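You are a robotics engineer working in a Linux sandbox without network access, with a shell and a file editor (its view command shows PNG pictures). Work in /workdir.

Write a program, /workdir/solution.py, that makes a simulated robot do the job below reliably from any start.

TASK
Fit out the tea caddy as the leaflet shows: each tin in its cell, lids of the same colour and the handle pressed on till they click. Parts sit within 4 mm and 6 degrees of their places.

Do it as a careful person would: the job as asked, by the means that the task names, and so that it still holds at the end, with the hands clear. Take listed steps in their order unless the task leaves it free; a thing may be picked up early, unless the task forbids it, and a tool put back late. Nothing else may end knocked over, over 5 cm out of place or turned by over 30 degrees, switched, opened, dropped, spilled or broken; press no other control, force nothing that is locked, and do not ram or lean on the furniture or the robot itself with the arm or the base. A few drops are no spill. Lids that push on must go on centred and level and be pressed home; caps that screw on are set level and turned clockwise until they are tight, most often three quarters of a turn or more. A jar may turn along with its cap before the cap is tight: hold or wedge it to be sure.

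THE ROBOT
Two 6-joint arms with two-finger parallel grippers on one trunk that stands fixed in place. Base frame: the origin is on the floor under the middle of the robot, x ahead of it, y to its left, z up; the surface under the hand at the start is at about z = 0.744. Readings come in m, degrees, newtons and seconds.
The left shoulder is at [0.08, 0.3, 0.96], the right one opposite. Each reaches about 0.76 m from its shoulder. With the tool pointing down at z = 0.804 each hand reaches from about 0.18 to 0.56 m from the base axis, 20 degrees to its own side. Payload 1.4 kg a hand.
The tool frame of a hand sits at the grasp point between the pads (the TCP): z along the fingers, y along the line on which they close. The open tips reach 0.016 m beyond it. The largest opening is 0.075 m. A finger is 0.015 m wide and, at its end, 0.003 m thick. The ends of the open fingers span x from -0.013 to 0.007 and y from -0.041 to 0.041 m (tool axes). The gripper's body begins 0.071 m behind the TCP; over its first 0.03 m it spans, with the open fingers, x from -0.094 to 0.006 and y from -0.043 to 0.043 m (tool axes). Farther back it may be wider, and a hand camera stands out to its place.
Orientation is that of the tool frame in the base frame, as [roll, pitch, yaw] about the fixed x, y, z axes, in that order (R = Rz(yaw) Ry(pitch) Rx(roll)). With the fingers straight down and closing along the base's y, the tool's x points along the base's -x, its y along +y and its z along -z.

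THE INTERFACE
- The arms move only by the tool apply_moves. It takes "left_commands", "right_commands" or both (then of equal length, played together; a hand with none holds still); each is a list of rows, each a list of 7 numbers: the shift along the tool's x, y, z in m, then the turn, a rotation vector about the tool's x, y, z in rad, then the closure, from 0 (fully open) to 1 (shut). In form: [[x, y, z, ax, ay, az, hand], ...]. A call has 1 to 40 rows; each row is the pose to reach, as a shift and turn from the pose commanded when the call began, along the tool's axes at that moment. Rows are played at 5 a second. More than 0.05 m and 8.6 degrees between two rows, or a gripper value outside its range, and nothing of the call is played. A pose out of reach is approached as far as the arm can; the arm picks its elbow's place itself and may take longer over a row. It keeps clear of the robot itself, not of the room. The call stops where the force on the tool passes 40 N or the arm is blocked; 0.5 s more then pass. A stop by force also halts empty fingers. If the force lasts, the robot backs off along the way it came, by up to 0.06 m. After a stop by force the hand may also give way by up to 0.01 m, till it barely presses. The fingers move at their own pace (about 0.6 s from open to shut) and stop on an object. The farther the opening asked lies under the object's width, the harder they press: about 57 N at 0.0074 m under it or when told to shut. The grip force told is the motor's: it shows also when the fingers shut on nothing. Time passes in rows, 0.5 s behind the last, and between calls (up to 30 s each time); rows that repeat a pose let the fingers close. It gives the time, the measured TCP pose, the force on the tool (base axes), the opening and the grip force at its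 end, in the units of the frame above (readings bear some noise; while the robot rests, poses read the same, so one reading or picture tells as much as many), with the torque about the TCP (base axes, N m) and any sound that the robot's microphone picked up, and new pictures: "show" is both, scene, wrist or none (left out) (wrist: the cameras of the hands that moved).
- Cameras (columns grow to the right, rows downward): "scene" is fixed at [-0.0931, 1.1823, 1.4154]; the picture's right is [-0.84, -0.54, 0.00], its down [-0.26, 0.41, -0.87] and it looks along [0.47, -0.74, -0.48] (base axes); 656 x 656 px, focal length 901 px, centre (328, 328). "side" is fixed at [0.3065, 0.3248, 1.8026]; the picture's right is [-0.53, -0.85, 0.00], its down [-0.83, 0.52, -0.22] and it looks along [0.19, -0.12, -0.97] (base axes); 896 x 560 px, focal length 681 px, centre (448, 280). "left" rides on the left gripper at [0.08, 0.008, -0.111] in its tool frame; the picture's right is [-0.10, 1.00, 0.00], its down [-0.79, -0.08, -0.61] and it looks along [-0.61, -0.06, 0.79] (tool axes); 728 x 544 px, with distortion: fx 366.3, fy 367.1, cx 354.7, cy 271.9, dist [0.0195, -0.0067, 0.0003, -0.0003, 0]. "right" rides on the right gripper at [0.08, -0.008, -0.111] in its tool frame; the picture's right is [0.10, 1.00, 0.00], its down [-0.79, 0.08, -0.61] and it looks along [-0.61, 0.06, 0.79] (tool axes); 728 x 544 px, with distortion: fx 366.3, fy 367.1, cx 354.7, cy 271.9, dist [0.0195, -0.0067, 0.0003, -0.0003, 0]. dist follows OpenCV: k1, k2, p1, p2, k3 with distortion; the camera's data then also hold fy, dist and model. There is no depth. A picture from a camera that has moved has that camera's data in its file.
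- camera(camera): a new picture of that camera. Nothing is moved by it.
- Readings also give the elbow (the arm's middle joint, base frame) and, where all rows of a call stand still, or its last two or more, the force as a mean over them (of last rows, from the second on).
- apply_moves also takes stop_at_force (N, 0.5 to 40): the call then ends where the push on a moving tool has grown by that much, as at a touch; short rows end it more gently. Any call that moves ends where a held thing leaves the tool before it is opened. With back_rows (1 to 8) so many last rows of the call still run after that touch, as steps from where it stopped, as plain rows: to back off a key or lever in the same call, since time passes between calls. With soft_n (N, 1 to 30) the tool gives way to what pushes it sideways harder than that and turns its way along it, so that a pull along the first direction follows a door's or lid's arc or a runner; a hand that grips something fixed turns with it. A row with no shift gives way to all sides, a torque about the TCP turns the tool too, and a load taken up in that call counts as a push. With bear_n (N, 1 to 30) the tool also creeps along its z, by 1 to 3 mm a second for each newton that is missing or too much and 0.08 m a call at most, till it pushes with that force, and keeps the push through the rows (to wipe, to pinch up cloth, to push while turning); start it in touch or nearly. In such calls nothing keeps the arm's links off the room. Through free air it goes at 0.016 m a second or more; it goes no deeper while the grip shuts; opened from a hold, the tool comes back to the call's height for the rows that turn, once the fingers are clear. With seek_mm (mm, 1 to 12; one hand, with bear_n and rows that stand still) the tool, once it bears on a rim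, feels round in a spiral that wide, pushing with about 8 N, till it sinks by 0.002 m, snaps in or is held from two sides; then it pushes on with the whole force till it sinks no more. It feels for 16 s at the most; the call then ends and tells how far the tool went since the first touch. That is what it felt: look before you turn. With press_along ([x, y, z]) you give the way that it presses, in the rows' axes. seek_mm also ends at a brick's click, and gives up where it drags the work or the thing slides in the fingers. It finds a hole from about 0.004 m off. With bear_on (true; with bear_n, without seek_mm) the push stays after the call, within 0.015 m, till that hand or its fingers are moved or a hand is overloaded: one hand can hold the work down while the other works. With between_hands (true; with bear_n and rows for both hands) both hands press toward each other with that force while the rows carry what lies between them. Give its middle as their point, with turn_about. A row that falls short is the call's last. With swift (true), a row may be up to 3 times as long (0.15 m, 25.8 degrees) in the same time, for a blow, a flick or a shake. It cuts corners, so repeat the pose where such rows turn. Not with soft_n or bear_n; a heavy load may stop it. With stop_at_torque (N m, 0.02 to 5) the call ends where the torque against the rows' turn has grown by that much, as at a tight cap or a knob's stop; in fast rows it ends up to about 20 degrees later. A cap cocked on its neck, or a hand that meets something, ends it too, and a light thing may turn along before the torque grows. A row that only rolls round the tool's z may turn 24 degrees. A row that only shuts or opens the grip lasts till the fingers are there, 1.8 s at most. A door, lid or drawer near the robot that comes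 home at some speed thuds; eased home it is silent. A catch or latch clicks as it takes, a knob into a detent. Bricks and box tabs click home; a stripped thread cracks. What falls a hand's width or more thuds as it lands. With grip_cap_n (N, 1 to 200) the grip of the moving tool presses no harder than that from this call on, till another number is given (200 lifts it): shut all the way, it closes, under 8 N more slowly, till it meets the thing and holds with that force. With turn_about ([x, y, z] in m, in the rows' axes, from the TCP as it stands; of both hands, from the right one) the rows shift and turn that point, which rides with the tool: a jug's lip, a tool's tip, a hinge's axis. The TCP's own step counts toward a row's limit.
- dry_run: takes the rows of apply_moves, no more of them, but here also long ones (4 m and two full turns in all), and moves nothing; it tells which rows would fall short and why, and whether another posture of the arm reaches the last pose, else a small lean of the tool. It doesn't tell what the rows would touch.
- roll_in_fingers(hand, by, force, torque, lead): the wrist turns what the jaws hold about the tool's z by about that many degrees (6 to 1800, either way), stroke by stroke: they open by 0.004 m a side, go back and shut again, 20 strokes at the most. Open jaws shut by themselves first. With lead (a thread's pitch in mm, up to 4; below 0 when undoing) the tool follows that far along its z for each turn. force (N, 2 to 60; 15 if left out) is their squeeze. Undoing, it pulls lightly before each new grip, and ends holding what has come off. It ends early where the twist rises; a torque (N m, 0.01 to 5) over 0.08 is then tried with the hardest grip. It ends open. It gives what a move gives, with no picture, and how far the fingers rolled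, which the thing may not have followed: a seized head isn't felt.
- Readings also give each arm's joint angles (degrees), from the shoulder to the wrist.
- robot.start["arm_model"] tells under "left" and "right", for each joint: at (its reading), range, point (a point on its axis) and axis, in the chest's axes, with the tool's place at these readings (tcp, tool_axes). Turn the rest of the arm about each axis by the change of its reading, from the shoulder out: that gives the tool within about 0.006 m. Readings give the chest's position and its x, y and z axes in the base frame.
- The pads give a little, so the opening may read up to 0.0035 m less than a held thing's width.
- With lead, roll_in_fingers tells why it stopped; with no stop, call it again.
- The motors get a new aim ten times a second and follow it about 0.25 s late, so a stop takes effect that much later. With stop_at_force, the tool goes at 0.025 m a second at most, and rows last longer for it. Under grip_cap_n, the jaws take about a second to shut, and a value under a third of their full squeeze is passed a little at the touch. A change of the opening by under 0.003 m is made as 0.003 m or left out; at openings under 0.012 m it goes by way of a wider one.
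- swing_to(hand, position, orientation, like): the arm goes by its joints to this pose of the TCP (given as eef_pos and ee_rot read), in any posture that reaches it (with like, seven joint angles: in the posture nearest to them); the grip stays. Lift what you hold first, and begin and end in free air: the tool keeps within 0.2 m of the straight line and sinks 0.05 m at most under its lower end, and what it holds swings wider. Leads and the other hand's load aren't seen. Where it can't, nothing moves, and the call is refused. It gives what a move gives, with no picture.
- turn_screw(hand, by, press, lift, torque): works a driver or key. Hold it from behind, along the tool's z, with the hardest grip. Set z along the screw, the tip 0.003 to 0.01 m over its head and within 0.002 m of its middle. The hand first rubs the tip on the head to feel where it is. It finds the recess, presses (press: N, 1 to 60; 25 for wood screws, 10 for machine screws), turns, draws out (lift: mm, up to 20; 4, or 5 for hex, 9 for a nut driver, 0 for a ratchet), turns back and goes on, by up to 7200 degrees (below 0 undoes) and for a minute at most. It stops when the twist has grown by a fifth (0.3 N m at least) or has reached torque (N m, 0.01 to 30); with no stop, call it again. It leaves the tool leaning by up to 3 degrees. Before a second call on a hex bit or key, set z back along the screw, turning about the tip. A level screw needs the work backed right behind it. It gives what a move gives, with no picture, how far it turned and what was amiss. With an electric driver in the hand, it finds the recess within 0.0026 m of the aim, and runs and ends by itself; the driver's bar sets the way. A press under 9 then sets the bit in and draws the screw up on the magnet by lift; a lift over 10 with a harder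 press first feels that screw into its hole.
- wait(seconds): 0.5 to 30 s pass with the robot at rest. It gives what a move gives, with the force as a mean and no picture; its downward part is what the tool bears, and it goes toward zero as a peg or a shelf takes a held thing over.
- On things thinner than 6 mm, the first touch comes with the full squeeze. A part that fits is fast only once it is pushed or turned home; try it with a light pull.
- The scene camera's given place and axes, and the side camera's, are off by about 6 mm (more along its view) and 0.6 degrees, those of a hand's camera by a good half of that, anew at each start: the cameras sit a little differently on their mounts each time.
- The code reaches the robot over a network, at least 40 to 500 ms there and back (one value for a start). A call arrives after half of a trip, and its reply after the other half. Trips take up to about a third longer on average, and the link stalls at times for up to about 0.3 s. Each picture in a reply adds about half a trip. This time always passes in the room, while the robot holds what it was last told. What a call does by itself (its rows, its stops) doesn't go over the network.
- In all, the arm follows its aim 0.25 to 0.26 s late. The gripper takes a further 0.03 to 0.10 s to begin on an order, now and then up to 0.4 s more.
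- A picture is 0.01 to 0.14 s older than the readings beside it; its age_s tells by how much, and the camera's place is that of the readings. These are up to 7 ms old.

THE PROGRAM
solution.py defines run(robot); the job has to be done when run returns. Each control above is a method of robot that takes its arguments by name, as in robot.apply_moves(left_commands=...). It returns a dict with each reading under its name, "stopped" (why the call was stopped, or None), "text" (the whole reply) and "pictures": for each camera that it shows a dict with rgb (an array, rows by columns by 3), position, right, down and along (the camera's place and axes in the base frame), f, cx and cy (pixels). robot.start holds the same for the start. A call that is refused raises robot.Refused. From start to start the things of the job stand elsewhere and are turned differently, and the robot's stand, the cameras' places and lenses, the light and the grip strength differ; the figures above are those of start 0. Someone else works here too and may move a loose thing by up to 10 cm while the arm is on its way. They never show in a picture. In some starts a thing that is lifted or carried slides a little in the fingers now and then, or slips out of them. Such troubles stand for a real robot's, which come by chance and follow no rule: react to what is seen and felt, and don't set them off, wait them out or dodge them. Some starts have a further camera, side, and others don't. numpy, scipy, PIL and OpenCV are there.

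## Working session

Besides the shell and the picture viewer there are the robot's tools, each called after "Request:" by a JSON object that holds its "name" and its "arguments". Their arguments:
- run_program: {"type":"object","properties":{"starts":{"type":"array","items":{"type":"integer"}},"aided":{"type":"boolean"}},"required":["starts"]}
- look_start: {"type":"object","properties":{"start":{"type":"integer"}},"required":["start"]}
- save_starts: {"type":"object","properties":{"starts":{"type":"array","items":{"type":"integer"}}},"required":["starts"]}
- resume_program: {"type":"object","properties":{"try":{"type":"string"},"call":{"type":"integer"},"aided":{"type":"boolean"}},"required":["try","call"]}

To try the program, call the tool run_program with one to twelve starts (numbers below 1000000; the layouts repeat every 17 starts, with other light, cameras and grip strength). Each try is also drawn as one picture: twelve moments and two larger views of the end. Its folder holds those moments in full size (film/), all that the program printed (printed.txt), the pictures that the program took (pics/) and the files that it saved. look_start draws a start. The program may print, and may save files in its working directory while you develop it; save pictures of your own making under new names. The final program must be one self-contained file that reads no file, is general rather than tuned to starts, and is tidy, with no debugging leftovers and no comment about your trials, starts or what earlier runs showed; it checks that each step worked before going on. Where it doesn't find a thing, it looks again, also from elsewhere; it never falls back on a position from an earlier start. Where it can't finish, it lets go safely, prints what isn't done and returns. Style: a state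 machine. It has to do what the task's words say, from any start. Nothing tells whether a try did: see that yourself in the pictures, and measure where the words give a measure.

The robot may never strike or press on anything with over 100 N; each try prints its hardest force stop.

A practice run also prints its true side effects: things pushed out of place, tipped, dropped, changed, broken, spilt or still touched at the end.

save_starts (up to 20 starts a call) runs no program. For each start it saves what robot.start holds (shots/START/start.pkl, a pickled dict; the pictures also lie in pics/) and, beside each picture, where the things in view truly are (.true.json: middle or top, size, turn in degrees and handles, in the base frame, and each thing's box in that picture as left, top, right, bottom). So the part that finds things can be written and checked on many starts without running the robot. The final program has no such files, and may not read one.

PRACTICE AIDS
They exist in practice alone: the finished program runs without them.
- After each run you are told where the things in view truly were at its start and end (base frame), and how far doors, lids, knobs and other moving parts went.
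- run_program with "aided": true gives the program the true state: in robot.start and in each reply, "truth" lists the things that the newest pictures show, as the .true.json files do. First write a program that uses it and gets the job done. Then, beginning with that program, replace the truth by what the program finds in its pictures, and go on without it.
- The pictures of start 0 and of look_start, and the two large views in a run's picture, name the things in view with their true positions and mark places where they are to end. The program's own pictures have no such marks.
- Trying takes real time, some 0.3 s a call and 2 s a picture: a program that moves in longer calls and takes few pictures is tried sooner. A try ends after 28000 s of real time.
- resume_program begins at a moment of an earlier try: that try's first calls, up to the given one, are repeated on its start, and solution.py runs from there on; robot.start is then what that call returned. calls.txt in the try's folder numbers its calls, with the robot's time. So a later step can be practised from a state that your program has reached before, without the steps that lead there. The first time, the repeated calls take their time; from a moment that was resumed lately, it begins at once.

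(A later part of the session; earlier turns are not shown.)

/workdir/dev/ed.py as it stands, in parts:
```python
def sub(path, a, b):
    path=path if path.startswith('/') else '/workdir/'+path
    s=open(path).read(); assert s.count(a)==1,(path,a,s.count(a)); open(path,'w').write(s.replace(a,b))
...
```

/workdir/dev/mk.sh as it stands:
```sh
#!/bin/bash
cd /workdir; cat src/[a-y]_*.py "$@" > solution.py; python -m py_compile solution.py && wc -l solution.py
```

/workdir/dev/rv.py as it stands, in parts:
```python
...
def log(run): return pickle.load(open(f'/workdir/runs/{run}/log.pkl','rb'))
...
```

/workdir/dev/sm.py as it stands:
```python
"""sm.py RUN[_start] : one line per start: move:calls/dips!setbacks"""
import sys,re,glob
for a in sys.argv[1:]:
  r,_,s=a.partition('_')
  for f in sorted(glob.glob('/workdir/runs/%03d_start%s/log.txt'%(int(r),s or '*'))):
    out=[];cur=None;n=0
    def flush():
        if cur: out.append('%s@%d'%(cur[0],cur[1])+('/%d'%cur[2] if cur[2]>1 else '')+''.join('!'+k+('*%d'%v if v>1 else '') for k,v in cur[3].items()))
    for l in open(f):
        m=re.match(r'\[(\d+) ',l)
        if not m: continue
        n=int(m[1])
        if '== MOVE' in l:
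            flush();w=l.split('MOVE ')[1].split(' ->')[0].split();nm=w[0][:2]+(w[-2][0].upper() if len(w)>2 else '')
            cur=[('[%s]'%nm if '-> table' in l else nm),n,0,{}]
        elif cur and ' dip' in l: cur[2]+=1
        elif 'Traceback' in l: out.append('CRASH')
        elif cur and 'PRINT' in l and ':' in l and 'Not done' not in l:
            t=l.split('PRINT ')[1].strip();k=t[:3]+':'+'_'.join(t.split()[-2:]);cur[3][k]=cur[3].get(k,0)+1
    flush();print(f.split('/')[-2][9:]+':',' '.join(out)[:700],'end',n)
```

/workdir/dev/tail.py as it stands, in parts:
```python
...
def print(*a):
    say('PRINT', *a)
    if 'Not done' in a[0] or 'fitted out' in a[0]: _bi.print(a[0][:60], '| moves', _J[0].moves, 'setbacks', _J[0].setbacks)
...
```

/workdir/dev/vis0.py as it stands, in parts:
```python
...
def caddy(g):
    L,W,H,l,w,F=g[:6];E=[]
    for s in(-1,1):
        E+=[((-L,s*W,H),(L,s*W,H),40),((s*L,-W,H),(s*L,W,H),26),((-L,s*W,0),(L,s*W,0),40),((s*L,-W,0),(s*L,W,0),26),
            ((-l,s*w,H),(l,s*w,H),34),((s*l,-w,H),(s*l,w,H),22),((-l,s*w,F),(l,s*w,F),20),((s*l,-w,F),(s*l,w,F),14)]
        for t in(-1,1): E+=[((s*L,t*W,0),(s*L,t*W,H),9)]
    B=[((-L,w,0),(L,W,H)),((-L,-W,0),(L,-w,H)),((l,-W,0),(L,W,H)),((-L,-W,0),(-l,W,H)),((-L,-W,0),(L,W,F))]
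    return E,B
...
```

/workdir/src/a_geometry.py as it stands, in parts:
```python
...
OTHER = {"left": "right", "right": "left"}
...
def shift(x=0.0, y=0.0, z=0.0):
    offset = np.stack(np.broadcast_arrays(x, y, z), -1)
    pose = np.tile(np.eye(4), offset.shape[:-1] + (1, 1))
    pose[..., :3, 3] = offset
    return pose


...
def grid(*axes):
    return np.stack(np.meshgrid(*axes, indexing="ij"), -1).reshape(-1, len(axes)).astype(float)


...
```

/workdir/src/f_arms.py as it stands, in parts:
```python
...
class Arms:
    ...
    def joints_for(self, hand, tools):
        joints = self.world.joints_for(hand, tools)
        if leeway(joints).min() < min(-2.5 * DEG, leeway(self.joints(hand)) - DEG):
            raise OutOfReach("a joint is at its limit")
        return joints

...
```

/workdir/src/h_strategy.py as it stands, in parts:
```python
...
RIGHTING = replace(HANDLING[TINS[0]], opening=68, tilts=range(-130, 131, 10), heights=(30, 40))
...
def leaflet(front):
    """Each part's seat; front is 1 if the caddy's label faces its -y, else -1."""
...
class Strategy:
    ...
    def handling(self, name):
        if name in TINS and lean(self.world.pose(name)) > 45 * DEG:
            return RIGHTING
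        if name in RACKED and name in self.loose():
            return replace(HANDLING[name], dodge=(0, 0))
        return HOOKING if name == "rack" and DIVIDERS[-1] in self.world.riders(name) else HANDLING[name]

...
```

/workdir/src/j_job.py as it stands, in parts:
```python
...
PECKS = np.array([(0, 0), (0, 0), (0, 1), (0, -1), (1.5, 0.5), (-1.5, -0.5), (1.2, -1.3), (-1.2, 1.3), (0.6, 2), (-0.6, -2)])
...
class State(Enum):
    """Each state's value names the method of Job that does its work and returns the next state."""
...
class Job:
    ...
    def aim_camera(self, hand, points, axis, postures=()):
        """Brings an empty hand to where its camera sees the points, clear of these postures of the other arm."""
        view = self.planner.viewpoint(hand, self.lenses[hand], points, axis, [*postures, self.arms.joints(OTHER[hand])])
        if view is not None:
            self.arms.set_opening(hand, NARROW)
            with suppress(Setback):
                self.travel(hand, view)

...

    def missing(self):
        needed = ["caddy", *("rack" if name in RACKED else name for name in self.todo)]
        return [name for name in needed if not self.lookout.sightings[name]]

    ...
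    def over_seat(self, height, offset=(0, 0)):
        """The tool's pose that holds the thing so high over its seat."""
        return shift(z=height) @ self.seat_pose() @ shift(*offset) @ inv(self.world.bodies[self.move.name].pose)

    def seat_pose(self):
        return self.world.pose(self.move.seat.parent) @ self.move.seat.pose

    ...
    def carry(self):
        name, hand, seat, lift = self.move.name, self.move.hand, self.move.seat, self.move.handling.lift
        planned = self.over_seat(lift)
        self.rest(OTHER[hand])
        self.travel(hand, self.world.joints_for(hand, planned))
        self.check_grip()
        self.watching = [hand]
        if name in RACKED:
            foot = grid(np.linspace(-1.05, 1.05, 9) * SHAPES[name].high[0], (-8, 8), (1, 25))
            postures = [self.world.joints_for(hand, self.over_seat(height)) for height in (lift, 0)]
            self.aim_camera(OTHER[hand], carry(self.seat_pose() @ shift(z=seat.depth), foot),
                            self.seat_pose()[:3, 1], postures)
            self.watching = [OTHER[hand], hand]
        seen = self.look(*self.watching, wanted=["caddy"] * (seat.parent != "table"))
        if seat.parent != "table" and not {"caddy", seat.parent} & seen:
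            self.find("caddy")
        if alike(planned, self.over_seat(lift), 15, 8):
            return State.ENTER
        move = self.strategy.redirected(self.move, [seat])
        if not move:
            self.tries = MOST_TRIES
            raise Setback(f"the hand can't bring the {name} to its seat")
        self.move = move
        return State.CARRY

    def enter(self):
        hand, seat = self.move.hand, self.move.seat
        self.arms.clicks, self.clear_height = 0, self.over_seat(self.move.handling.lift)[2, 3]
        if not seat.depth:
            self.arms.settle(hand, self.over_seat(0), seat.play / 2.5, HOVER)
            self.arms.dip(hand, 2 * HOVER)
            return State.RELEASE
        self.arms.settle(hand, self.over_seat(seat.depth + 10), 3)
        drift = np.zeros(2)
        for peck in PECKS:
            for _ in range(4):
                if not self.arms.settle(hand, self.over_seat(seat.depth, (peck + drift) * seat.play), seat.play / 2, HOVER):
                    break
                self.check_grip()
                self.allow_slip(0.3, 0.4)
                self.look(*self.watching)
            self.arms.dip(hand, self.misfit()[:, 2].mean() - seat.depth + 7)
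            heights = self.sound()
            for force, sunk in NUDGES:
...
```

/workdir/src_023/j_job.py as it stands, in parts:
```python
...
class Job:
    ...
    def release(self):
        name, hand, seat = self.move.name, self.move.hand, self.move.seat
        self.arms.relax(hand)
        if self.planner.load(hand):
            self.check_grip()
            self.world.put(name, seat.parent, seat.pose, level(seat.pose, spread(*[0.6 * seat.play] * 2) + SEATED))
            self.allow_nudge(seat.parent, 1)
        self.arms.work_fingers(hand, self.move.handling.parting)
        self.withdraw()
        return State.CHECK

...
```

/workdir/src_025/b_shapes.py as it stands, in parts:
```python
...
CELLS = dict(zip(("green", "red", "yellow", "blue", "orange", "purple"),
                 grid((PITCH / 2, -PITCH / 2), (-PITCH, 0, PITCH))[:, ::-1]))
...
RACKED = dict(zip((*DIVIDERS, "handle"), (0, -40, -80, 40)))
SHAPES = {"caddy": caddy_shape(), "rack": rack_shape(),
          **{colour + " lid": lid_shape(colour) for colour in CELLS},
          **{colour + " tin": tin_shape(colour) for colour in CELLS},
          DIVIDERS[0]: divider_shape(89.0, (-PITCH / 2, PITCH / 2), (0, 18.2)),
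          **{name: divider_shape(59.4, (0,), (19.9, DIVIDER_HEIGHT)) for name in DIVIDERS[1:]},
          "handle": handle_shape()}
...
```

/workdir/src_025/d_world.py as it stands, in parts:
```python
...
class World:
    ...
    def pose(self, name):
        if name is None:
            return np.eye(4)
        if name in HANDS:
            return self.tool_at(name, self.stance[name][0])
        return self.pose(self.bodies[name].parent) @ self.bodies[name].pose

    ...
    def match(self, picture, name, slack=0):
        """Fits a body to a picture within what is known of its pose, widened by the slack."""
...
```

View /workdir/v/a.png

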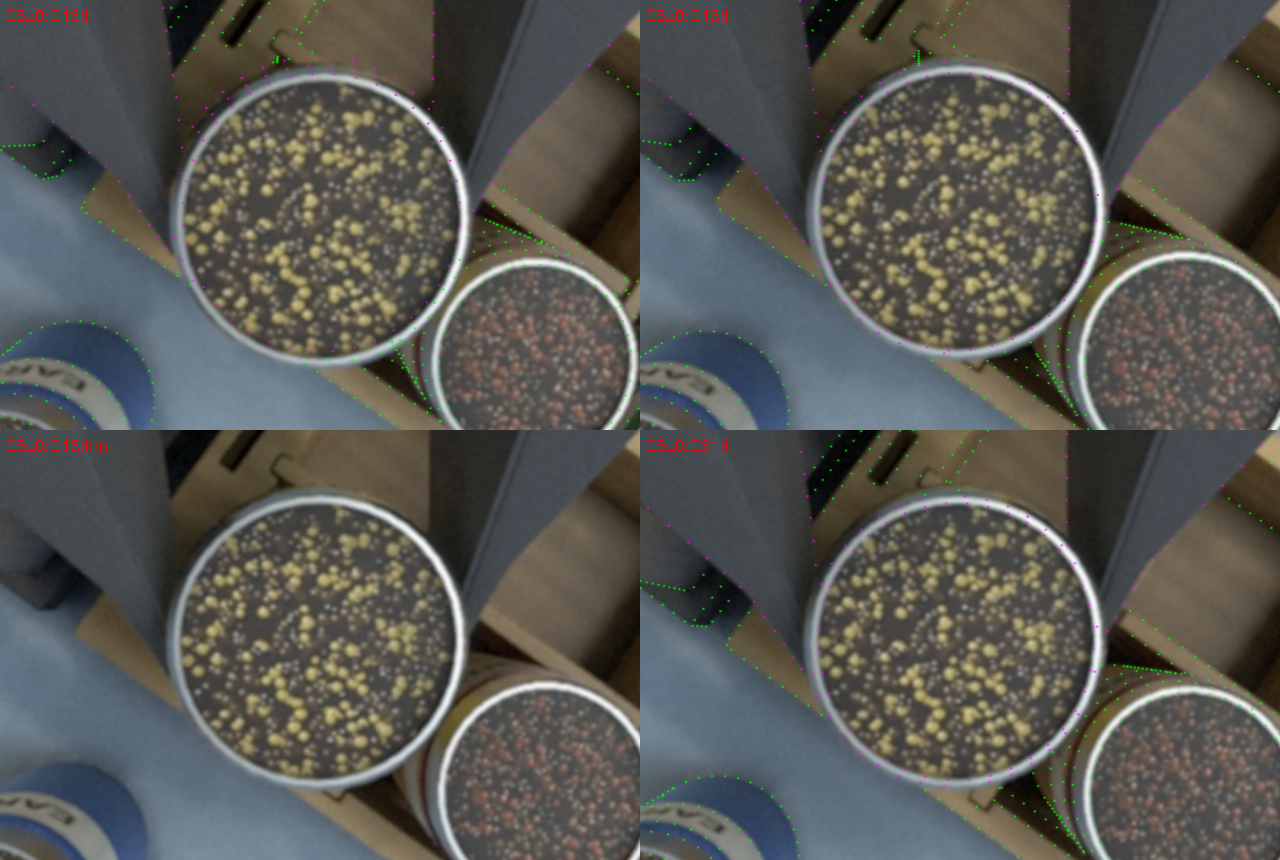

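```bash
cd /workdir && cat src/g_planner.py src/f_arms.py
```

```text
# ---------------------------------------------------------------- postures and paths

DOWN = np.diag([-1.0, 1, -1, 1])
PAD_POINT = np.array([2.0, 0, 9])
FINGER_END = np.array([(7, 0, 15.9), (-3.9, 0, 15.9), (-16.7, 0, 2.1)])
TRUNK = Shape([box((-100, 162), 455, (795, 930))])


def slanted(tilt):
    """The tool pointing down, with its fingers swung by the tilt towards x."""
    return turn("y", -np.asarray(tilt, float)) @ DOWN


def stand_by(hand, bearing, out, height, yaw=0, tilt=0, roll=0):
    """A posture high over the table, given about the shoulder in degrees and millimetres."""
    place = shift(*SHOULDER[hand]) @ turn("z", bearing * DEG) @ shift(out, 0, height)
    return inverse(hand, place @ turn("z", yaw * DEG) @ slanted(tilt * DEG) @ turn("x", roll * DEG))


REST = {"left": stand_by("left", 25, 200, 30), "right": stand_by("right", -20, 200, 30)}


def finger_probes(opening):
    """Points on the fingers, and the margins that they are to keep."""
    depths = np.array([15.9, 12, 8, 3, -3, -11, -20, -30, -42, -54, -68])
    back = np.interp(-depths, (-15.9, -2.1, 35, 53), (-3.9, -16.7, -50, -96))
    thick = np.interp(-depths, (-15.9, 0, 11, 54), (2.9, 5.6, 7.6, 25))
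    points = np.vstack([np.c_[7 + share * (back - 7), side * (opening / 2 + layer * thick), depths]
                        for share, layer in ((0, 0), (0, 1), (0.5, 1), (1, 1), (1, 0)) for side in SIDES])
    points = np.vstack([points, grid((7, -45, -96), (-43, -20, 0, 20, 43), (-66, -84))])
    return points, 0.05 * (15.9 - points[:, 2])


def hand_clearance(world, hand, joints, opening, ignoring=(), load=None):
    """For each posture, the least room around the arm and what it holds, and the lowest points that were tried."""
    tool = world.tool_at(hand, joints)
    points, margins = finger_probes(opening)
    if load:
        outline = carry(world.bodies[load].pose, SHAPES[load].fixed_edges[::3, :3])
        points, margins = np.vstack([points, outline]), np.r_[margins, np.zeros(len(outline))]
    centres, radii = spheres(hand, joints + world.joint_error(hand, joints), ARM_SPHERES[2:])
    points = np.concatenate([carry(tool, points), carry(world.base_error(hand), centres)], -2)
    margins = np.r_[margins, radii]
    names = [name for name in SHAPES if name in world.bodies and name not in (*ignoring, load)]
    gaps = np.minimum(world.clearance(points, names, margins + 24), points[..., 2] - world.pose("table")[2, 3])
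    return (np.minimum(gaps, TRUNK.distance(points)) - margins).min(-1), points - np.outer(margins, (0, 0, 1))


def posture_cost(joints):
    """Grows as a joint nears its limit or the elbow straightens."""
    room = np.minimum(leeway(joints), (joints[..., 2] - LOWEST[2] - 5 * DEG) / 2) / DEG
    return np.where(room > 0.5, 6 * np.exp(-np.abs(room) / 3), np.inf)


class Planner:
    """Finds postures and paths that keep clear of everything known."""

    def __init__(self, world, ground):
        self.world, self.ground = world, ground
        self.failures = {hand: [] for hand in HANDS}

    def load(self, hand):
        return next(iter(self.world.riders(hand)), None)

    def crowding(self, hand, joints, opening, ignoring=(), load=None):
        """A cost for each posture that grows as the hand nears something."""
        gap, points = hand_clearance(self.world, hand, joints, opening, ignoring, load)
        clutter = (self.ground.clutter(points) + self.world.pose("table")[2, 3] - points[..., 2]).max(-1)
        return np.where(gap > 0.3, 6 * np.exp(-np.abs(gap) / 2.5), np.inf) + np.maximum(clutter, 0) / 5

    def descent(self, hand, tools, lift):
        """Postures on the way down to these poses of the tool, the last first."""
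        low, middle, high = (self.world.joints_for(hand, shift(z=height) @ tools) for height in (0, lift / 2, lift))
        return low, high, middle, high - 3 * DEG * LIFT, high - 6 * DEG * LIFT

    def pose_costs(self, hand, tools, opening, lift, ignoring=()):
        """The cost of coming down to each of these poses of the tool; poses that have failed cost more."""
        postures = self.descent(hand, tools, lift)
        costs = np.maximum(posture_cost(postures[0]), posture_cost(postures[1]))
        for joints in postures:
            alive = np.isfinite(costs)
            if alive.any():
                cost = posture_cost(joints[alive]) + self.crowding(hand, joints[alive], opening, ignoring)
                costs[alive] = np.maximum(costs[alive], cost)
        return costs + 2 * sum(alike(failure, tools, 30, 17) for failure in self.failures[hand])

    def arm_gap(self, hand, joints, other_joints):
        (own, own_radii), (other, other_radii) = (spheres(name, angles, ARM_SPHERES + HAND_SPHERES)
                                                  for name, angles in ((hand, joints), (OTHER[hand], other_joints)))
        return (norm(own[..., None, :] - other, axis=-1) - own_radii[:, None] - other_radii).min((-1, -2))

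    def levelled(self, hand, path):
        """The path with the wrist turned so that a load leans no more than at its ends."""
        tools = forward(hand, path)
        up = unit(np.linspace(tools[0, 2, :3], tools[-1, 2, :3], len(path)))
        twist = np.cross(up, tools[:, 2, :3])
        pivot = shift(*inv(FLANGE)[:3, 3])
        turned = inverse(hand, tools @ pivot @ to_pose(np.c_[0 * twist, twist]) @ inv(pivot))
        return np.clip(turned, np.minimum(LOWEST, path), np.maximum(HIGHEST, path))

    def route(self, hand, goal, opening):
        """A low path to a posture that has room all the way."""
        start, load = self.world.stance[hand][0], self.load(hand)
        best, best_cost = None, np.inf
        for height, drawn_in in product((0, 30, 60, 100, 150, 220), (False, True)):
            first, last = raised(start, max(0, height - self.lead(hand, start, goal))), \
                raised(goal, max(0, height - self.lead(hand, goal, start)))
            detour = [np.r_[end[0], REST[hand][1:4], end[4:]] for end in (first, last)] if drawn_in else []
            across = between(first, *detour, last)
            path = np.vstack([between(start, first)[:-1], self.levelled(hand, across) if load else across,
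                              between(last, goal)[1:]])
            gap, points = hand_clearance(self.world, hand, path, opening, load=load)
            clutter = (self.ground.clutter(points) + self.world.pose("table")[2, 3] - points[..., 2]).max(-1)
            gap = np.minimum(gap, self.arm_gap(hand, path, self.world.stance[OTHER[hand]][0]))
            away = [norm(points[..., :2] - points[end, :, :2], axis=-1).max(1) for end in (0, -1)]
            wanted = np.minimum(16, np.minimum(gap[0] + 0.2 * away[0], gap[-1] + 0.2 * away[1]) - 2)
            cost = (height / 50 + 3 * drawn_in + 2 * max(0, (wanted - gap).max())
                    + max(0, clutter.max() - max(clutter[0], clutter[-1], -15)) / 4)
            if cost < best_cost and gap.min() > min(0, gap[0], gap[-1]) - 2:
                best, best_cost = path, cost
            if best_cost < height / 50 + 0.5:
                break
        if best is None:
            raise Setback("no free path")
        return best

    @staticmethod
    def lead(hand, joints, other):
        """How much higher the tool is in the one posture than in the other."""
        return max(0, forward(hand, joints)[2, 3] - forward(hand, other)[2, 3])

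    def viewpoint(self, hand, picture, points, axis, others):
        """A posture from which the camera sees the points about along the axis, clear of the other arm's postures."""
        world, count, middle = self.world, 3000, points.mean(0)
        bearing = np.arctan2(*(middle - SHOULDER[hand])[1::-1]) + RANDOM.uniform(-1.5, 1.5, count)
        distance = RANDOM.uniform(220, 420, count)
        aim = to_pose(np.c_[np.zeros((count, 3)), RANDOM.uniform((-0.55, 0.15, -1), (0.55, 0.6, 1), (count, 3))])
        tools = (shift(*middle) @ turn("z", bearing) @ slanted(RANDOM.uniform(0.2, 1.15, count)) @ shift(z=-distance)
                 @ aim @ shift(*-world.bodies[picture.camera].pose[:3, 3]))
        joints = world.joints_for(hand, tools)
        good = posture_cost(joints) < 1.2
        for other in others:
            good[good] = self.arm_gap(hand, joints[good], other) > 35
        views = middle - carry(tools[good], [world.bodies[picture.camera].pose[:3, 3]])[:, 0]
        merits = np.minimum(np.abs(unit(views) @ axis), 0.75) - distance[good] / 1000
        order = np.argsort(-merits)[:300]
        order = order[self.crowding(hand, joints[good][order], 10) < 0.004][:50]
        trial, best, best_score = world.copy(), None, -np.inf
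        for posture, merit in zip(joints[good][order], merits[order]):
            trial.stance.update({hand: (posture, 0), OTHER[hand]: (others[0], 0)})
            score = merit + 1.5 * trial.in_sight(picture, points).mean()
            if score > best_score:
                best, best_score = posture, score
        return best


# ---------------------------------------------------------------- moving the arms

FRICTION, FRICTION_PER_LEVER = np.array([[0.41, 0.1, 0.5, 0.72, 0.95, 0.76], [0, 1.35, 0.8, 2.5, 0, 0]]) * DEG
STIFFNESS = np.array([80, 80, 80, 10, 10, 10]) * 1000.0
WIDE_OPEN = 75.0
ROW_SHIFT, ROW_TURN, ROWS = 42.0, 7.5 * DEG, 40
LEAST_TURN, OVERRUN = 0.02 * DEG, np.array([2.5, 2.5, 0, 2.5, 2.5, 2.5]) * DEG
LEAST_STEP, RUN_UP = np.array([[0.08, 0.3, 0.6, 0.3, 0.3, 0.3], [0.7, 2, -1, 1, 1.2, 1.2]]) * DEG
ERROR_WEIGHTS = np.array([1, 1, 1, 30, 30, 60])
CORRECTING = np.array([PLANE, SWING, PLANE, ALL, PLANE, ALL])
NO_EFFORT = np.zeros((2, 3))
BRACED_WRIST = np.array([1, 1, 0, -0.6, -0.6, -0.6])


class Setback(Exception):
    """A step didn't go as planned."""


class OutOfReach(Setback):
    pass


def between(*postures):
    """A dense path through the postures."""
    legs = [np.linspace(a, b, 2 + int(np.abs(b - a).max() / (1.5 * DEG)))[1:] for a, b in zip(postures, postures[1:])]
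    return np.vstack([postures[0], *legs])


def row_lengths(hand, path):
    """Each step's length, as a share of the longest row."""
    tools = forward(hand, path)
    steps = to_vector(inv(tools[:-1]) @ tools[1:])
    return np.max([norm(steps[:, :3], axis=1) / ROW_SHIFT, norm(steps[:, 3:], axis=1) / ROW_TURN,
                   np.abs(np.diff(path, axis=0)).max(1) / (1.5 * ROW_TURN)], 0) + 1e-9


def paced(hand, path, speed):
    """Rows along a dense path that start and end gently."""
    along = np.r_[0, np.cumsum(row_lengths(hand, path))] / speed
    count = int(along[-1]) + 3
    pace = np.minimum(np.minimum(np.arange(1, count + 1), np.arange(count, 0, -1)), 3)
    return np.array([np.interp(np.cumsum(pace) / pace.sum() * along[-1], along, angles) for angles in path.T]).T


def ramp(hand, start, end):
    """As few rows as lead from one command to another."""
    return np.linspace(start, end, 2 + int(row_lengths(hand, np.array([start, end]))[0]))[1:]


class Arms:
    """Drives the soft joints, leading each by as much as its friction and its work hold it back."""

    def __init__(self, robot):
        self.robot, self.reply = robot, robot.start
        self.world = World(self.read_stance())
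        self.command = {hand: self.joints(hand) for hand in HANDS}
        self.closure = dict.fromkeys(HANDS, 0.0)
        self.bias = {hand: np.zeros(6) for hand in HANDS}
        self.extra_friction = {hand: np.zeros(6) for hand in HANDS}
        self.clicks = 0

    def read_stance(self):
        return {hand: (read_joints(self.reply, hand), round(self.reply[hand + "_width"] * 1000, 1)) for hand in HANDS}

    def joints(self, hand):
        return self.world.stance[hand][0]

    def opening(self, hand):
        return self.world.stance[hand][1]

    def note(self, reply):
        self.reply = reply
        self.clicks += reply["text"].count("snap") + reply["text"].count("click")
        self.world.take_stance(self.read_stance())

    def play(self, commands, hold=0, **options):
        """Sends rows of commanded joint angles and holds the last."""
        count = max(map(len, commands.values())) + hold
        for first in range(0, count, ROWS):
            rows, ends = {}, {}
            for hand, path in commands.items():
                part = np.array(path)[np.minimum(np.arange(first, min(first + ROWS, count)), len(path) - 1)]
                part = np.clip(part, LOWEST - OVERRUN, HIGHEST + OVERRUN)
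                steps = to_vector(inv(forward(hand, self.command[hand])) @ forward(hand, part))
                rows[hand + "_commands"] = [[*step[:3] / 1000, *step[3:], self.closure[hand]] for step in steps]
                ends[hand] = part[-1]
            self.note(self.robot.apply_moves(**{key: np.array(value).tolist() for key, value in rows.items()}, **options))
            self.command.update(ends)
            stop = self.reply["stopped"]
            if stop or "out of reach" in self.reply["text"]:
                for hand in commands:
                    self.regain(hand)
                raise Setback(stop) if stop else OutOfReach("the arm fell short")

    def regain(self, hand):
        """Commands the pose that the hand has got to, so that the next rows count from a known one."""
        self.command[hand], like = self.joints(hand), list(self.reply[hand + "_joint angles"])
        like[3] = max(like[3], 30)
        with suppress(self.robot.Refused):
            self.note(self.robot.swing_to(hand=hand, position=list(self.reply[hand + "_eef_pos"]),
                                          orientation=list(self.reply[hand + "_ee_rot"]), like=like))

    def pictures(self, hands, show):
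        self.play({hand: ramp(hand, self.command[hand], self.led(hand, self.joints(hand), 0)) for hand in hands}, show=show)
        return [Picture(name, self.reply["pictures"][name]) for name in (*hands, *FIXED_CAMERAS) if name in self.reply["pictures"]]

    def strain(self, hand, joints, effort):
        """How far the joints give under an effort: a point of the tool and the force that it exerts."""
        return torques(hand, joints + self.world.joint_error(hand, joints), *effort) / STIFFNESS

    def led(self, hand, joints, side, effort=NO_EFFORT):
        """The command that brings each joint to its angle, turning to the given side."""
        friction = FRICTION + self.extra_friction[hand] + FRICTION_PER_LEVER * np.abs(World.levers(hand, joints))
        return joints + self.bias[hand] + side * friction + self.strain(hand, joints, effort)

    def follow(self, paths, speed=1.0, learning=0.0, effort=NO_EFFORT):
        """Moves along dense paths of joint readings; in free air, the lag that is left tunes the lead."""
        commands, sides, slacks = {}, {}, dict(self.world.slack)
        for hand, path in paths.items():
            side = [np.zeros(6)]
            for step in np.diff(path, axis=0):
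                side.append(np.clip(side[-1] + step / LEAST_TURN, -1, 1))
                slacks[hand] = np.clip(slacks[hand] - step, -BACKLASH, BACKLASH)
            led = self.led(hand, path, np.array([side[1], *side[1:]]), effort)
            commands[hand] = np.vstack([ramp(hand, self.command[hand], led[0]), paced(hand, led, speed)])
            sides[hand] = np.trunc(side[-1])
        self.play(commands, hold=1)
        for hand, path in paths.items():
            turned_back = np.ptp(path, axis=0) > np.abs(path[-1] - path[0]) + BACKLASH
            self.world.slack[hand] = np.where(turned_back, slacks[hand], self.world.slack[hand])
            lag = learning / 2 * np.clip(path[-1] - self.joints(hand), -0.6 * DEG, 0.6 * DEG)
            self.bias[hand] = np.clip(self.bias[hand] + lag * np.abs(sides[hand]), -DEG, DEG)
            self.extra_friction[hand] = np.clip(self.extra_friction[hand] + lag * sides[hand], -0.7 * DEG, 0.7 * DEG)

    def slopes(self, hand):
        """How each joint's turn moves the load, or else the tool: outward, sideways, up, and about those axes."""
        joints = self.joints(hand)
        place = self.world.pose((self.world.riders(hand) + [hand])[0])[:3, 3]
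        frame = inv(shift(*place) @ turn("z", joints[0])) @ self.world.pose(hand)
        return ERROR_WEIGHTS[:, None] * adjoint(frame) @ jacobian(hand, joints)

    def shared_out(self, hand, steps, moving):
        """The steps of the moving joints alone that do most nearly the same."""
        slopes = self.slopes(hand)
        extra = steps * ~moving @ (np.linalg.pinv(slopes * moving) @ slopes).T
        return (steps + extra / max(1, np.abs(extra).max() / (2 * DEG))) * moving

    def joints_for(self, hand, tools):
        joints = self.world.joints_for(hand, tools)
        if leeway(joints).min() < min(-2.5 * DEG, leeway(self.joints(hand)) - DEG):
            raise OutOfReach("a joint is at its limit")
        return joints

    def go(self, hand, tool, speed=0.3, **options):
        """Goes straight to a pose. A joint whose step would be lost in its friction stands still."""
        start, joints = self.world.pose(hand), self.joints(hand)
        motion = to_vector(inv(start) @ tool)
        shares = np.linspace(0, 1, 2 + int(norm(motion[:3]) / 6))[:, None]
        path = self.joints_for(hand, start @ to_pose(shares * motion))
        steps = self.shared_out(hand, path - path[0], np.abs(path - path[0]).max(0) > LEAST_STEP)
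        self.follow({hand: joints + steps + shares * self.lost_motion(hand, steps[-1] - steps[-2])}, speed, **options)

    def lost_motion(self, hand, step):
        """How far the readings turn, on such a step, before the joints follow."""
        return (step != 0) * self.world.slack[hand] + np.sign(step) * BACKLASH

    def rise(self, hand, height):
        try:
            self.go(hand, shift(z=height) @ self.world.pose(hand), 0.25, learning=0.5 * (height > 15))
        except OutOfReach:
            self.dip(hand, -height)

    def dip(self, hand, depth):
        """Lowers the hand with the shoulder alone, which adds no error of the other joints."""
        joints = self.joints(hand)
        self.follow({hand: between(joints, joints - LIFT * depth / self.slopes(hand)[2, 1])}, 0.1)

    def settle(self, hand, tool, tolerance, above=0.0):
        """Gets to a pose in free air, or to where a dip leads to it, and tells whether that took a move.

        The joints that are off back away and come in again, always from the same side, so that they lag alike.
        """
        for attempt in range(9):
            joints, slopes = self.joints(hand), self.slopes(hand)
            step = self.joints_for(hand, tool) - joints + LIFT * above / slopes[2, 1]
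            error = slopes @ step
            error -= slopes[:, 1] / slopes[2, 1] * np.clip(error[2], -above / 3, above / 3)
            moving = CORRECTING[np.abs(error) > tolerance * (1 + attempt / 8)].any(0)
            if not moving.any():
                break
            goal = joints + self.shared_out(hand, step, moving) + self.lost_motion(hand, moving * RUN_UP)
            self.follow({hand: between(joints, goal - moving * RUN_UP, goal)}, 0.2, 1 / min(1.4 + attempt, 3.5))
        return attempt > 0

    def push(self, hand, point, *forces, drive=1):
        """Exerts one force after the other with a point of the tool; the drive is the share of friction made up for."""
        rows, joints = [self.command[hand]], self.joints(hand)
        for force in forces:
            side = drive * np.clip(self.strain(hand, joints, (point, force)) / (0.5 * DEG), -1, 1)
            rows += list(ramp(hand, rows[-1], self.led(hand, joints, side, (point, force))))
        self.play({hand: rows[1:]}, hold=2)

    def relax(self, hand):
        self.push(hand, *NO_EFFORT)

    def set_opening(self, hand, opening):
        """Takes effect with the hand's next rows."""
        self.closure[hand] = float(np.clip(1 - opening / WIDE_OPEN, 0, 1))

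    def work_fingers(self, hand, opening):
        self.set_opening(hand, opening)
        self.play({hand: [self.command[hand]]}, hold=3)
```

```bash
cd /workdir && export OMP_NUM_THREADS=1 && cat > dev/tins.py <<'E'
"""tins.py run: for each tin move: grip tilt, pecks, true tilt at each dip"""
import sys,os; sys.path.insert(0,'/workdir/dev')
from rv import *
import re
for d in sorted(glob.glob('/workdir/runs/%03d_*'%int(sys.argv[1]))):
    run=os.path.basename(d);L=log(run);out=[];cur=None
    for l in open(d+'/log.txt'):
        m=re.match(r'\[(\d+) \d+\] (.*)',l)
        if not m: continue
        n,t=int(m[1]),m[2]
        if t.startswith('== MOVE'):
            cur=re.match(r'== MOVE (\w+) tin \w+ -> caddy.*tilt (\d+)',t)
            if cur: out.append(' %s%s:'%(cur[1][0],cur[2]))
        if cur and t.startswith('  dip') and n<len(L):
            tr=[x for x in L[n]['r'].get('truth') or [] if x['name']==cur[1]+' tea tin']
            out.append(str(tr[0]['tilt'])+',' if tr else '?,')
    print(run,''.join(out))
E
python dev/tins.py 25; python dev/sm.py 25
```

```text
025_start0  y32: r2:1, g2:1, y40:6,10,10,9,9,9,9,9,9,9,10, p2:1, o20:1, b38:1,
025_start1  y10:1, r2:1, g62: g68:1, p32: p26:1, o38:0, b20:1,
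025_start10  g2:1, r56:1, y2:1, b56:1, o44:1, p2:1,
025_start14  y32:1, r16:1, g4:0, p2:1, o50:0, b20:1,
025_start15  g26:1, r2:1, y2:2, b4:1, o16:1, p20:1,
025_start22  y2:1, r26:1, g2:1, p4:1, o20:1, b32:1,
025_start28  g26:1, r2:1, y2:1, b2:1, o56:0, p32:1,
025_start3  y2: y60:1, r32:1, g2:1, p4:1, o38:1, b4:1,
025_start4  y20:1, r14:1, g2:1, p10:1, o14:1, b20:1,
025_start70 
025_start8  g16:1, r16:1, y62:0, b8:1, o4:1, p38:1,
025_start9  g38:1, r32:1, y20: b2:?, o4:?, p44:?,
0: [blL]@8 [ra]@25 loD@41 fiD@77 seD@113 yeT@152!LIF:measured_one reT@165 grT@193 [puT]@218 yeT@236/11!ENT:go_in puT@386 orT@412 blT@438 yeL@466 reL@491 grL@517 puL@540 orL@560 blL@588 ha@609/3 [ra]@696 end 715
1: loD@8 fiD@45 seD@85 yeT@126 reT@153 grT@181 grT@184 puT@208 puT@211 orT@240 blT@265 yeL@293 reL@321 grL@349 puL@386 orL@409 blL@436 ha@460/2 end 528
10: [grL]@8 [puT]@25 [ca]@43 loD@64/2 fiD@124 seD@165 grT@213 reT@242 yeT@271 blT@297 orT@332 puT@356 grL@386 reL@418 yeL@442 blL@469!GRI:blue_lid!REC:fell_short blL@492!GRI:measured_one blL@508!GRI:blue_lid!REC:fell_short blL@538!REA:nothing_moved blL@542!REA:nothing_moved blL@546!REA:nothing_moved blL@550!REA:nothing_moved blL@554!REA:fell_short!REC:nothing_moved*17!FIN:nothing_moved end 580
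14: [blL]@8 [blT]@25 [puT]@44 [reT]@63 [reL]@80 [reL]@100 [grT]@119 [ca]@137 loD@167/2 fiD@221 seD@252 yeT@287 reT@316 grT@344 puT@376 orT@405 blT@437 yeL@465 reL@486 grL@509 puL@535 blL@557 [ha]@588 orL@614 ha@642 end 687
15: loD@8 fiD@47 seD@82 grT@111 reT@140 yeT@167 blT@192 orT@222 puT@249 grL@274 blL@293!REA:free_path blL@295 reL@324 orL@344 yeL@367 puL@389 ha@408 end 441
22: [ca]@8 [grL]@26 [yeL]@44 [ra]@60 loD@79 fiD@118 seD@158 yeT@192 reT@219 grT@246 puT@272 orT@297 blT@322 yeL@347 reL@369 grL@393 puL@425 end 558
28: [ca]@8 [ra]@26 loD@41 fiD@70 seD@103 grT@135 reT@162 yeT@190 blT@213 orT@236 puT@262 grL@287 reL@311 yeL@332 blL@359 orL@381 puL@404 ha@427 end 464
3: [puL]@8 [ca]@25 [ra]@46 loD@61 fiD@86 seD@127 yeT@161!CAR:measured_one yeT@176 reT@205 grT@231 puT@256 orT@286 blT@314 yeL@341 puL@365 reL@388 orL@417 grL@442 blL@466 ha@490 end 528
4: [yeL]@8 [orL]@29 [ra]@45 loD@68 fiD@104 seD@133 yeT@176 reT@202 grT@228 puT@255 orT@284 blT@312 yeL@337 reL@360 grL@386 puL@411 orL@435 blL@455 ha@476 [ra]@512 end 537
70: [orT]@8 [ca]@29 [yeL]@50 [blL]@67 [orL]@84 [orL]@87 [ca]@103 [ca]@117 [ca]@129 [ca]@141 [ca]@153 [ca]@167 [ca]@180 [ca]@194 [ca]@207 [ca]@219 [ca]@231 [ca]@243 [ca]@255 [ca]@268 [ca]@281 [ca]@293 [ca]@305 [ca]@318 [ca]@332 [ca]@344 [ca]@357 [ca]@369 [ca]@381 [ca]@393 [ca]@406 [ca]@418 [ca]@431 [ca]@444 [ca]@457 [ca]@469 [ca]@482 [ca]@495 [ca]@507 [ca]@521 [ca]@536 [ca]@548 [ca]@561 [ca]@573 [ca]@585 [ca]@597 [ca]@609 [ca]@622 [ca]@635 [ca]@647 [ca]@659 [ca]@672 [ca]@684 [ca]@697 [ca]@712 [ca]@724 [ca]@736 [ca]@748 [ca]@760 [ca]@772 [ca]@785 [ca]@799 [ca]@813 [ca]@825 [ca]@837 [ca]@850 [ca]@862 [ca]@874 [ca]@887 end 902
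8: [ca]@8 [ra]@25 loD@41 fiD@89 seD@127/2 grT@181 reT@213 yeT@238 blT@268 orT@298 puT@322 grL@349/2 reL@378 yeL@400 blL@425 orL@449 puL@474 ha@498 [ra]@531 end 550
9: [grL]@8 [ca]@28 [ra]@45 loD@61/2 fiD@131 seD@182/5 grT@323 reT@350 yeT@377!LIF:measured_one blT@432 orT@462 puT@492 grL@522 reL@550 blL@572 orL@601 puL@625 ha@664/2 [ra]@737 end 757
```

```bash
cd /workdir/dev && cat ed.py res.py && python - <<'E'
from ed import *
sub(J,'''        self.watching = [hand]
        if name in RACKED:
            foot = grid(np.linspace(-1.05, 1.05, 9) * SHAPES[name].high[0], (-8, 8), (1, 25))
            postures = [self.world.joints_for(hand, self.over_seat(height)) for height in (lift, 0)]
            self.aim_camera(OTHER[hand], carry(self.seat_pose() @ shift(z=seat.depth), foot),
                            self.seat_pose()[:3, 1], postures)
            self.watching = [OTHER[hand], hand]
''','''        self.watching = [hand]
        if seat.depth and (name in RACKED or self.move.handling is RIGHTING or self.tries):
            self.watch_from_aside()
''')
sub(J,'''    def missing(self):
''','''    def watch_from_aside(self):
        """Lets the free hand's camera watch the seat too, for a lean that the holding hand's own can't see."""
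        hand, (length, width, _) = self.move.hand, SHAPES[self.move.name].high
        foot = grid(np.linspace(-1.05, 1.05, 9) * length, (-width - 5.5, width + 5.5), (1, 25))
        postures = [self.world.joints_for(hand, self.over_seat(height)) for height in (self.move.handling.lift, 0)]
        self.aim_camera(OTHER[hand], carry(self.seat_pose() @ shift(z=self.move.seat.depth), foot),
                        self.seat_pose()[:3, 1], postures)
        self.watching = [OTHER[hand], hand]

    def missing(self):
''')
sub(J,'''        name, hand, seat, lift = self.move.name, self.move.hand, self.move.seat, self.move.handling.lift
        planned = self.over_seat(lift)
''','''        name, hand, seat = self.move.name, self.move.hand, self.move.seat
        planned = self.over_seat(self.move.handling.lift)
''')
sub(J,"        for peck in PECKS:\n","        for peck in PECKS if OTHER[hand] in self.watching else PECKS[:4]:\n")
E
cd /workdir; export OMP_NUM_THREADS=1; python - <<'E'
import sys; sys.path.insert(0,'/workdir/dev')
from lib import *
for n,s in SHAPES.items():
    if 'green' in n or not s.rings: print(n,s.low,s.high)
E
dev/mk.sh dev/tail.py && python dev/fake.py 33 2>&1 | tail -3
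```

```text
def sub(path, a, b):
    path=path if path.startswith('/') else '/workdir/'+path
    s=open(path).read(); assert s.count(a)==1,(path,a,s.count(a)); open(path,'w').write(s.replace(a,b))
def between(path, a, b, new):
    """replace from the start of a up to the start of b"""
    path=path if path.startswith('/') else '/workdir/'+path
    s=open(path).read(); assert s.count(a)==1,(path,a,s.count(a)); i=s.index(a); j=s.index(b,i+1) if b else len(s); open(path,'w').write(s[:i]+new+s[j:])
A,B,C,D,E,F,G,H,J=['src/%s.py'%n for n in 'a_geometry b_shapes c_picture d_world e_lookout f_arms g_planner h_strategy j_job'.split()]
"""res.py run call script : build a solution that restores the job's state at a look call; the script defines test(job)"""
import sys; sys.path.insert(0,'/workdir/dev')
from st import *
import base64,zlib,os
run,n=sys.argv[1],int(sys.argv[2]); e=log(full(run))[n]; assert 'world' in e
w,G,P,S=state(run,n)
def plain(x):
    if isinstance(x,np.ndarray): return ('@',x.tolist())
    if isinstance(x,dict): return {k:plain(v) for k,v in x.items()}
    if isinstance(x,(tuple,list)): return [plain(v) for v in x]
    return x
blob=base64.b64encode(zlib.compress(pickle.dumps(plain(dict(w=e['world'],reaches=G.reaches,heights=G.heights,bias=e['bias'],fric=e['fric'])))))
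open('/tmp/res_tail.py','w').write('''
import base64 as _b64, zlib as _zl
def _un(x):
    if isinstance(x, tuple): return np.array(x[1])
    if isinstance(x, dict): return {k: _un(v) for k, v in x.items()}
    return [_un(v) for v in x] if isinstance(x, list) else x
def main(job):
    d = _un(_pk.loads(_zl.decompress(_b64.b64decode(%r)))); s = d['w']; w = job.world; sh = {n: b.shape for n, b in w.bodies.items()}
    w.bodies = {n: Body(p, T, SHAPES.get(n) or sh.get(n)) for n, (p, T) in s['bodies'].items()}
    w.spans, w.values, w.covariance, w.slack = s['spans'], s['values'], s['cov'], s['slack']
    job.lookout.sightings = {n: 2 * (n in w.bodies) for n in SHAPES}; job.ground.reaches, job.ground.heights = d['reaches'], d['heights']
    job.todo = [n for n in job.todo if w.bodies[n].parent in ('table', 'rack', *HANDS)]
    for h in HANDS: job.arms.set_opening(h, 0 if w.riders(h) else job.arms.opening(h)); job.arms.regain(h)
    job.look(*HANDS)
    test(job)
'''%blob+open(sys.argv[3]).read())
os.system('dev/mk.sh dev/tail.py /tmp/res_tail.py')
caddy [-105.   -64.5    0. ] [105.   64.5  44. ]
rack [-108.1  -95.9    0. ] [108.1  56.2  17.8]
green lid [-25.7  -25.31   0.  ] [25.7  25.31 14.  ]
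green tin [-25.2  -24.82   0.  ] [25.2  24.82 71.1 ]
long divider [-89.   -2.5   0. ] [89.   2.5 38. ]
first short divider [-59.4  -2.5   0. ] [59.4  2.5 38. ]
second short divider [-59.4  -2.5   0. ] [59.4  2.5 38. ]
handle [-100.7   -8.9    0. ] [100.7   8.9 107.6]
2276 solution.py
                                     ^^^^
NameError: name 'lift' is not defined. Did you mean: 'self.lift'?
```

```bash
cd /workdir/dev && python - <<'E'
from ed import *
sub(J,'''        name, hand, seat = self.move.name, self.move.hand, self.move.seat
        planned = self.over_seat(self.move.handling.lift)
''','''        name, hand, seat, lift = self.move.name, self.move.hand, self.move.seat, self.move.handling.lift
        planned = self.over_seat(lift)
''')
E
cd /workdir; export OMP_NUM_THREADS=1; dev/mk.sh dev/tail.py && python dev/fake.py 33 2>&1 | tail -3
cat > /tmp/t1.py <<'E'
def test(job):
    job.front = 1 if (inv(job.world.pose('caddy')) @ job.world.pose('green tin'))[1, 3] * CELLS['green'][1] > 0 else -1
    job.strategy.seats = leaflet(job.front); job.strategy.arranged = True
    state = State.CHOOSE
    while 'yellow tin' in job.todo and _N[0] < 90:
        state = getattr(job, state.value)()
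E
grep -n "^CELLS" -A2 src/b_shapes.py; python dev/res.py 25_0 236 /tmp/t1.py; sed -n 234,240p runs/025_start0/calls.txt | cut -c1-150
```

```text
2276 solution.py
The caddy is fitted out. | moves 17 setbacks 0
[276 595] == MOVE yellow lid right -> yellow tin cost 7.7 tilt 44 from [ 665. -110.] to [500.  67.]
[352 760] PRINT The caddy is fitted out.
178:CELLS = dict(zip(("green", "red", "yellow", "blue", "orange", "purple"),
179-                 grid((PITCH / 2, -PITCH / 2), (-PITCH, 0, PITCH))[:, ::-1]))
180-DIVIDERS = ("long divider", "first short divider", "second short divider")
2297 solution.py
234 541.0 s apply_moves
235 543.6 s apply_moves
236 544.4 s apply_moves
237 545.7 s swing_to
238 548.7 s apply_moves
239 549.5 s apply_moves
240 552.5 s apply_moves
```

Request:
{"name": "resume_program", "arguments": {"try": "025_start0", "call": 236, "aided": true}}

```text
start 0: the program ran to its end; ended at 728 s after 93 calls; force stops 0; side effects: caddy tin yellow is still touched; picture: runs/026_start0/film.png
truly, at the start (base frame, m): tea caddy middle [0.527, 0.186, 0.766], turned -84.0 degrees; long divider middle [0.655, -0.04, 0.768], turned -87.0 degrees; short divider middle [0.575, -0.044, 0.768], turned -87.0 degrees; short divider middle [0.615, -0.042, 0.768], turned -87.0 degrees; green tea tin middle [0.339, 0.387, 0.779], turned -168.0 degrees; red tea tin middle [0.451, 0.381, 0.779], turned 99.0 degrees; yellow tea tin middle [0.641, 0.268, 0.779], turned -166.0 degrees; blue tea tin middle [0.653, 0.123, 0.779], turned 71.0 degrees; orange tea tin middle [0.385, 0.247, 0.779], turned 168.0 degrees; purple tea tin middle [0.548, 0.367, 0.779], turned 20.0 degrees; green tin lid middle [0.42, -0.048, 0.751], turned 166.0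 degrees; red tin lid middle [0.346, 0.524, 0.751], turned -77.0 degrees; yellow tin lid middle [0.392, 0.08, 0.751], turned 52.0 degrees; blue tin lid middle [0.473, -0.18, 0.751], turned 81.0 degrees; orange tin lid middle [0.362, -0.2, 0.751], turned 71.0 degrees; purple tin lid middle [0.378, 0.165, 0.751], turned 25.0 degrees
truly, at the end (base frame, m): tea caddy middle [0.517, 0.183, 0.766], turned -86.0 degrees; long divider middle [0.516, 0.184, 0.769], turned -86.0 degrees; short divider middle [0.519, 0.154, 0.769], turned 4.0 degrees; short divider middle [0.515, 0.213, 0.769], turned 4.0 degrees; green tea tin middle [0.54, 0.244, 0.785], turned -93.0 degrees; red tea tin middle [0.545, 0.187, 0.785], turned 53.0 degrees; yellow tea tin middle [0.55, 0.129, 0.788], turned 138.0 degrees; blue tea tin middle [0.653, 0.123, 0.779], turned 71.0 degrees; orange tea tin middle [0.385, 0.247, 0.779], turned 168.0 degrees; purple tea tin middle [0.424, 0.479, 0.779], turned 54.0 degrees; green tin lid middle [0.42, -0.048, 0.751], turned 166.0 degrees; red tin lid middle [0.346, 0.524, 0.751], turned -77.0 degrees; yellow tin lid middle [0.392, 0.08, 0.751], turned 52.0 degrees; blue tin lid middle [0.328, -0.098, 0.751], turned 92.0 degrees; orange tin lid middle [0.362, -0.2, 0.751], turned 71.0 degrees; purple tin lid middle [0.378, 0.165, 0.751], turned 25.0 degrees
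```

```bash
cd /workdir; export OMP_NUM_THREADS=1; grep -v "  go\|  push" runs/026_start0/log.txt | cut -c1-130 | head -90; python dev/tins.py 26
```

```text
[3 547]   look lr ca ra grL reL blL orL puT ha 8 
[3 547] == MOVE yellow tin left -> caddy cost 4.3 tilt 40 from [635. 290.] to [556. 132.]
[3 547] REACH
[6 552]   look l ca yeT 6 
[6 552] GRIP
[9 561]   settle 3 2 [-1.2 -0.6 -0.6 -0.4  0.1  0.1]
[10 563]   settle 0 1.50 [ 0.5  0.2  0.2 -0.1 -0.1  0.2]
[11 565]   fingers 46 48.90 22.60
[11 565] LIFT
[12 568] CARRY
[15 578]   look rl ca ra yeT 14 [-0.1 -0.4 48. ] lean [4.3 0.3]
[15 578] ENTER
[15 578]   settle 0 3 [ 0.8  0.8 -0.8 -2.2  0.3  0.7]
[17 584]   settle 2 1.00 [-1.5  0.2 -3.5  0.1  0.3 -0. ]
[18 585]   look rl ca ra yeT 14 [ 0.8  1.2 40.7] lean [-0.2 -0.5]
[18 585]   settle 0 1.00 [-1.2  0.9 -2.7  0.2  0.2 -0.1]
[19 588]   dip [ 1.  -0.6 36.2] lean [-0.3  0. ]
[20 588]   look rl ca ra yeT 14 [ 0.2 -0.6 36.3] lean [0.3 0.2]
[22 592]   look rl ca ra yeT 14 [-0.5 -0.9 36.1] lean [0.9 0.4]
[24 597]   look rl ca ra yeT 14 [-1.9 -0.8 36. ] lean [1.7 0.6]
[27 604]   settle 2 1.00 [-1.9 -0.4 -5.4 -0.9  0.3 -0.1]
[28 604]   look rl ca ra yeT 14 [-0.8  1.1 42.3] lean [1.9 0.1]
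[28 604]   settle 0 1.00 [-1.4 -0.3 -4.4 -1.   0.2 -0.1]
[29 607]   dip [-0.9 -1.4 35.6] lean [1.9 0.9]
[30 608]   look rl ca ra yeT 14 [-1.  -1.5 36.1] lean [2.1 1. ]
[32 612]   look rl ca ra yeT 14 [-1.2 -1.7 36.1] lean [2.2 1.1]
[34 616]   look rl ca ra yeT 14 [-1.4 -1.9 36.2] lean [2.2 1.3]
[36 621]   settle 1 1.00 [-0.2 -0.4 -3.3 -0.   0.2 -0.1]
[37 622]   look rl ca ra yeT 14 [ 0.7  2.5 41.2] lean [-0.3 -0.3]
[37 622]   settle 0 1.00 [-0.5  0.8 -3.2  0.2  0.1 -0.1]
[38 624]   dip [ 1.1  0.4 35.6] lean [-0.4  0.3]
[39 625]   look rl ca ra yeT 14 [ 1.1  0.5 36. ] lean [-0.5  0.4]
[41 629]   look rl ca ra yeT 14 [ 0.2 -0.2 35.7] lean [-0.5  0.5]
[43 634]   look rl ca ra yeT 14 [-0.2 -0.5 35.7] lean [-0.5  0.7]
[45 638]   settle 1 1.00 [-2.9  0.  -5.3  0.2  0.3 -0.3]
[46 639]   look rl ca ra yeT 14 [-0.4  0.2 43.2] lean [-0.2 -0.4]
[46 639]   settle 0 1.00 [-2.5 -0.1 -5.1  0.1  0.2 -0.3]
[47 642]   dip [-0.  -2.7 35.9] lean [-0.3  0.5]
[48 642]   look rl ca ra yeT 14 [ 0.  -2.3 36.2] lean [-0.4  0.5]
[50 646]   look rl ca ra yeT 14 [-0.1 -2.3 36.1] lean [-0.4  0.6]
[52 651]   look rl ca ra yeT 14 [-0.3 -2.3 36.1] lean [-0.4  0.6]
[54 656]   settle 1 1.00 [-1.2  0.3 -3.   0.1  0.2  0.2]
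[55 656]   look rl ca ra yeT 14 [ 4.1  2.  40.8] lean [-0.2 -0.3]
[56 659]   settle 1 1.00 [-0.8  0.7 -2.8  0.1  0.1  0.2]
[57 660]   look rl ca ra yeT 14 [ 3.8  1.8 40.8] lean [-0.2 -0.2]
[57 660]   settle 0 1.00 [-0.8  0.9 -2.8  0.1  0.1  0.3]
[58 662]   dip [ 4.   0.3 36.4] lean [-0.3  0.3]
[59 663]   look rl ca ra yeT 14 [ 4.1  0.4 36.7] lean [-0.4  0.3]
[61 667]   look rl ca ra yeT 14 [ 3.8  0.2 36.6] lean [-0.4  0.3]
[63 671]   settle 1 1.00 [-1.8  0.4 -4.1  0.1  0.3 -0.6]
[64 672]   look rl ca ra yeT 14 [-2.5  0.  41.8] lean [-0.2 -0.4]
[64 672]   settle 0 1.00 [-1.1  0.6 -3.7  0.1  0.2 -0.5]
[65 675]   dip [-2.4 -2.5 35.2] lean [-0.2  0.4]
[66 676]   look rl ca ra yeT 14 [-2.4 -2.1 35.6] lean [-0.2  0.4]
[68 680]   look rl ca ra yeT 14 [-2.9 -2.3 35.4] lean [-0.2  0.4]
[70 684]   look rl ca ra yeT 14 [-3.2 -2.1 35.2] lean [-0.2  0.4]
[73 691]   settle 2 1.00 [-0.7 -0.5 -4.3  0.   0.3 -0. ]
[74 691]   look rl ca ra yeT 14 [ 3.  -2.5 41.9] lean [-0.1 -0.4]
[76 697]   settle 2 1.00 [-1.8  0.5 -4.6  0.1  0.3  0. ]
[77 698]   look rl ca ra yeT 14 [ 2.7 -1.  42.4] lean [-0.  -0.5]
[77 698]   settle 0 1.00 [-1.8  0.6 -4.4  0.1  0.2  0. ]
[78 700]   dip [ 3.  -3.1 36.5] lean [-0.2  0.2]
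[79 701]   look rl ca ra yeT 14 [ 2.9 -2.8 37.1] lean [-0.1  0.2]
[81 705]   look rl ca ra yeT 14 [ 2.5 -2.6 37. ] lean [-0.2  0.1]
[84 713]   settle 2 1.00 [-2.7 -1.  -7.   0.   0.4 -0.6]
[85 714]   look rl ca ra yeT 14 [-3.2  4.2 44.5] lean [ 0.1 -0.6]
[85 714]   settle 0 1.00 [-2.2 -0.5 -6.4  0.   0.3 -0.5]
[86 716]   dip [-2.7  0.8 35.1] lean [-0.1  0.5]
[87 717]   look rl ca ra yeT 14 [-2.8  1.1 35.4] lean [-0.   0.4]
[89 721]   look rl ca ra yeT 14 [-6.9 -3.2 25.2] lean [-1.   1.6]
[89 721] LOWER
[91 725]   look rl ca ra yeT 12 [-6.9 -3.1 11.3] lean [0.6 0.5]
[93 728]   look rl ca ra yeT 12 [-7.  -3.1  2.1] lean [0.9 0.2]
026_start0  y40:7,7,10,10,10,10,10,10,
```

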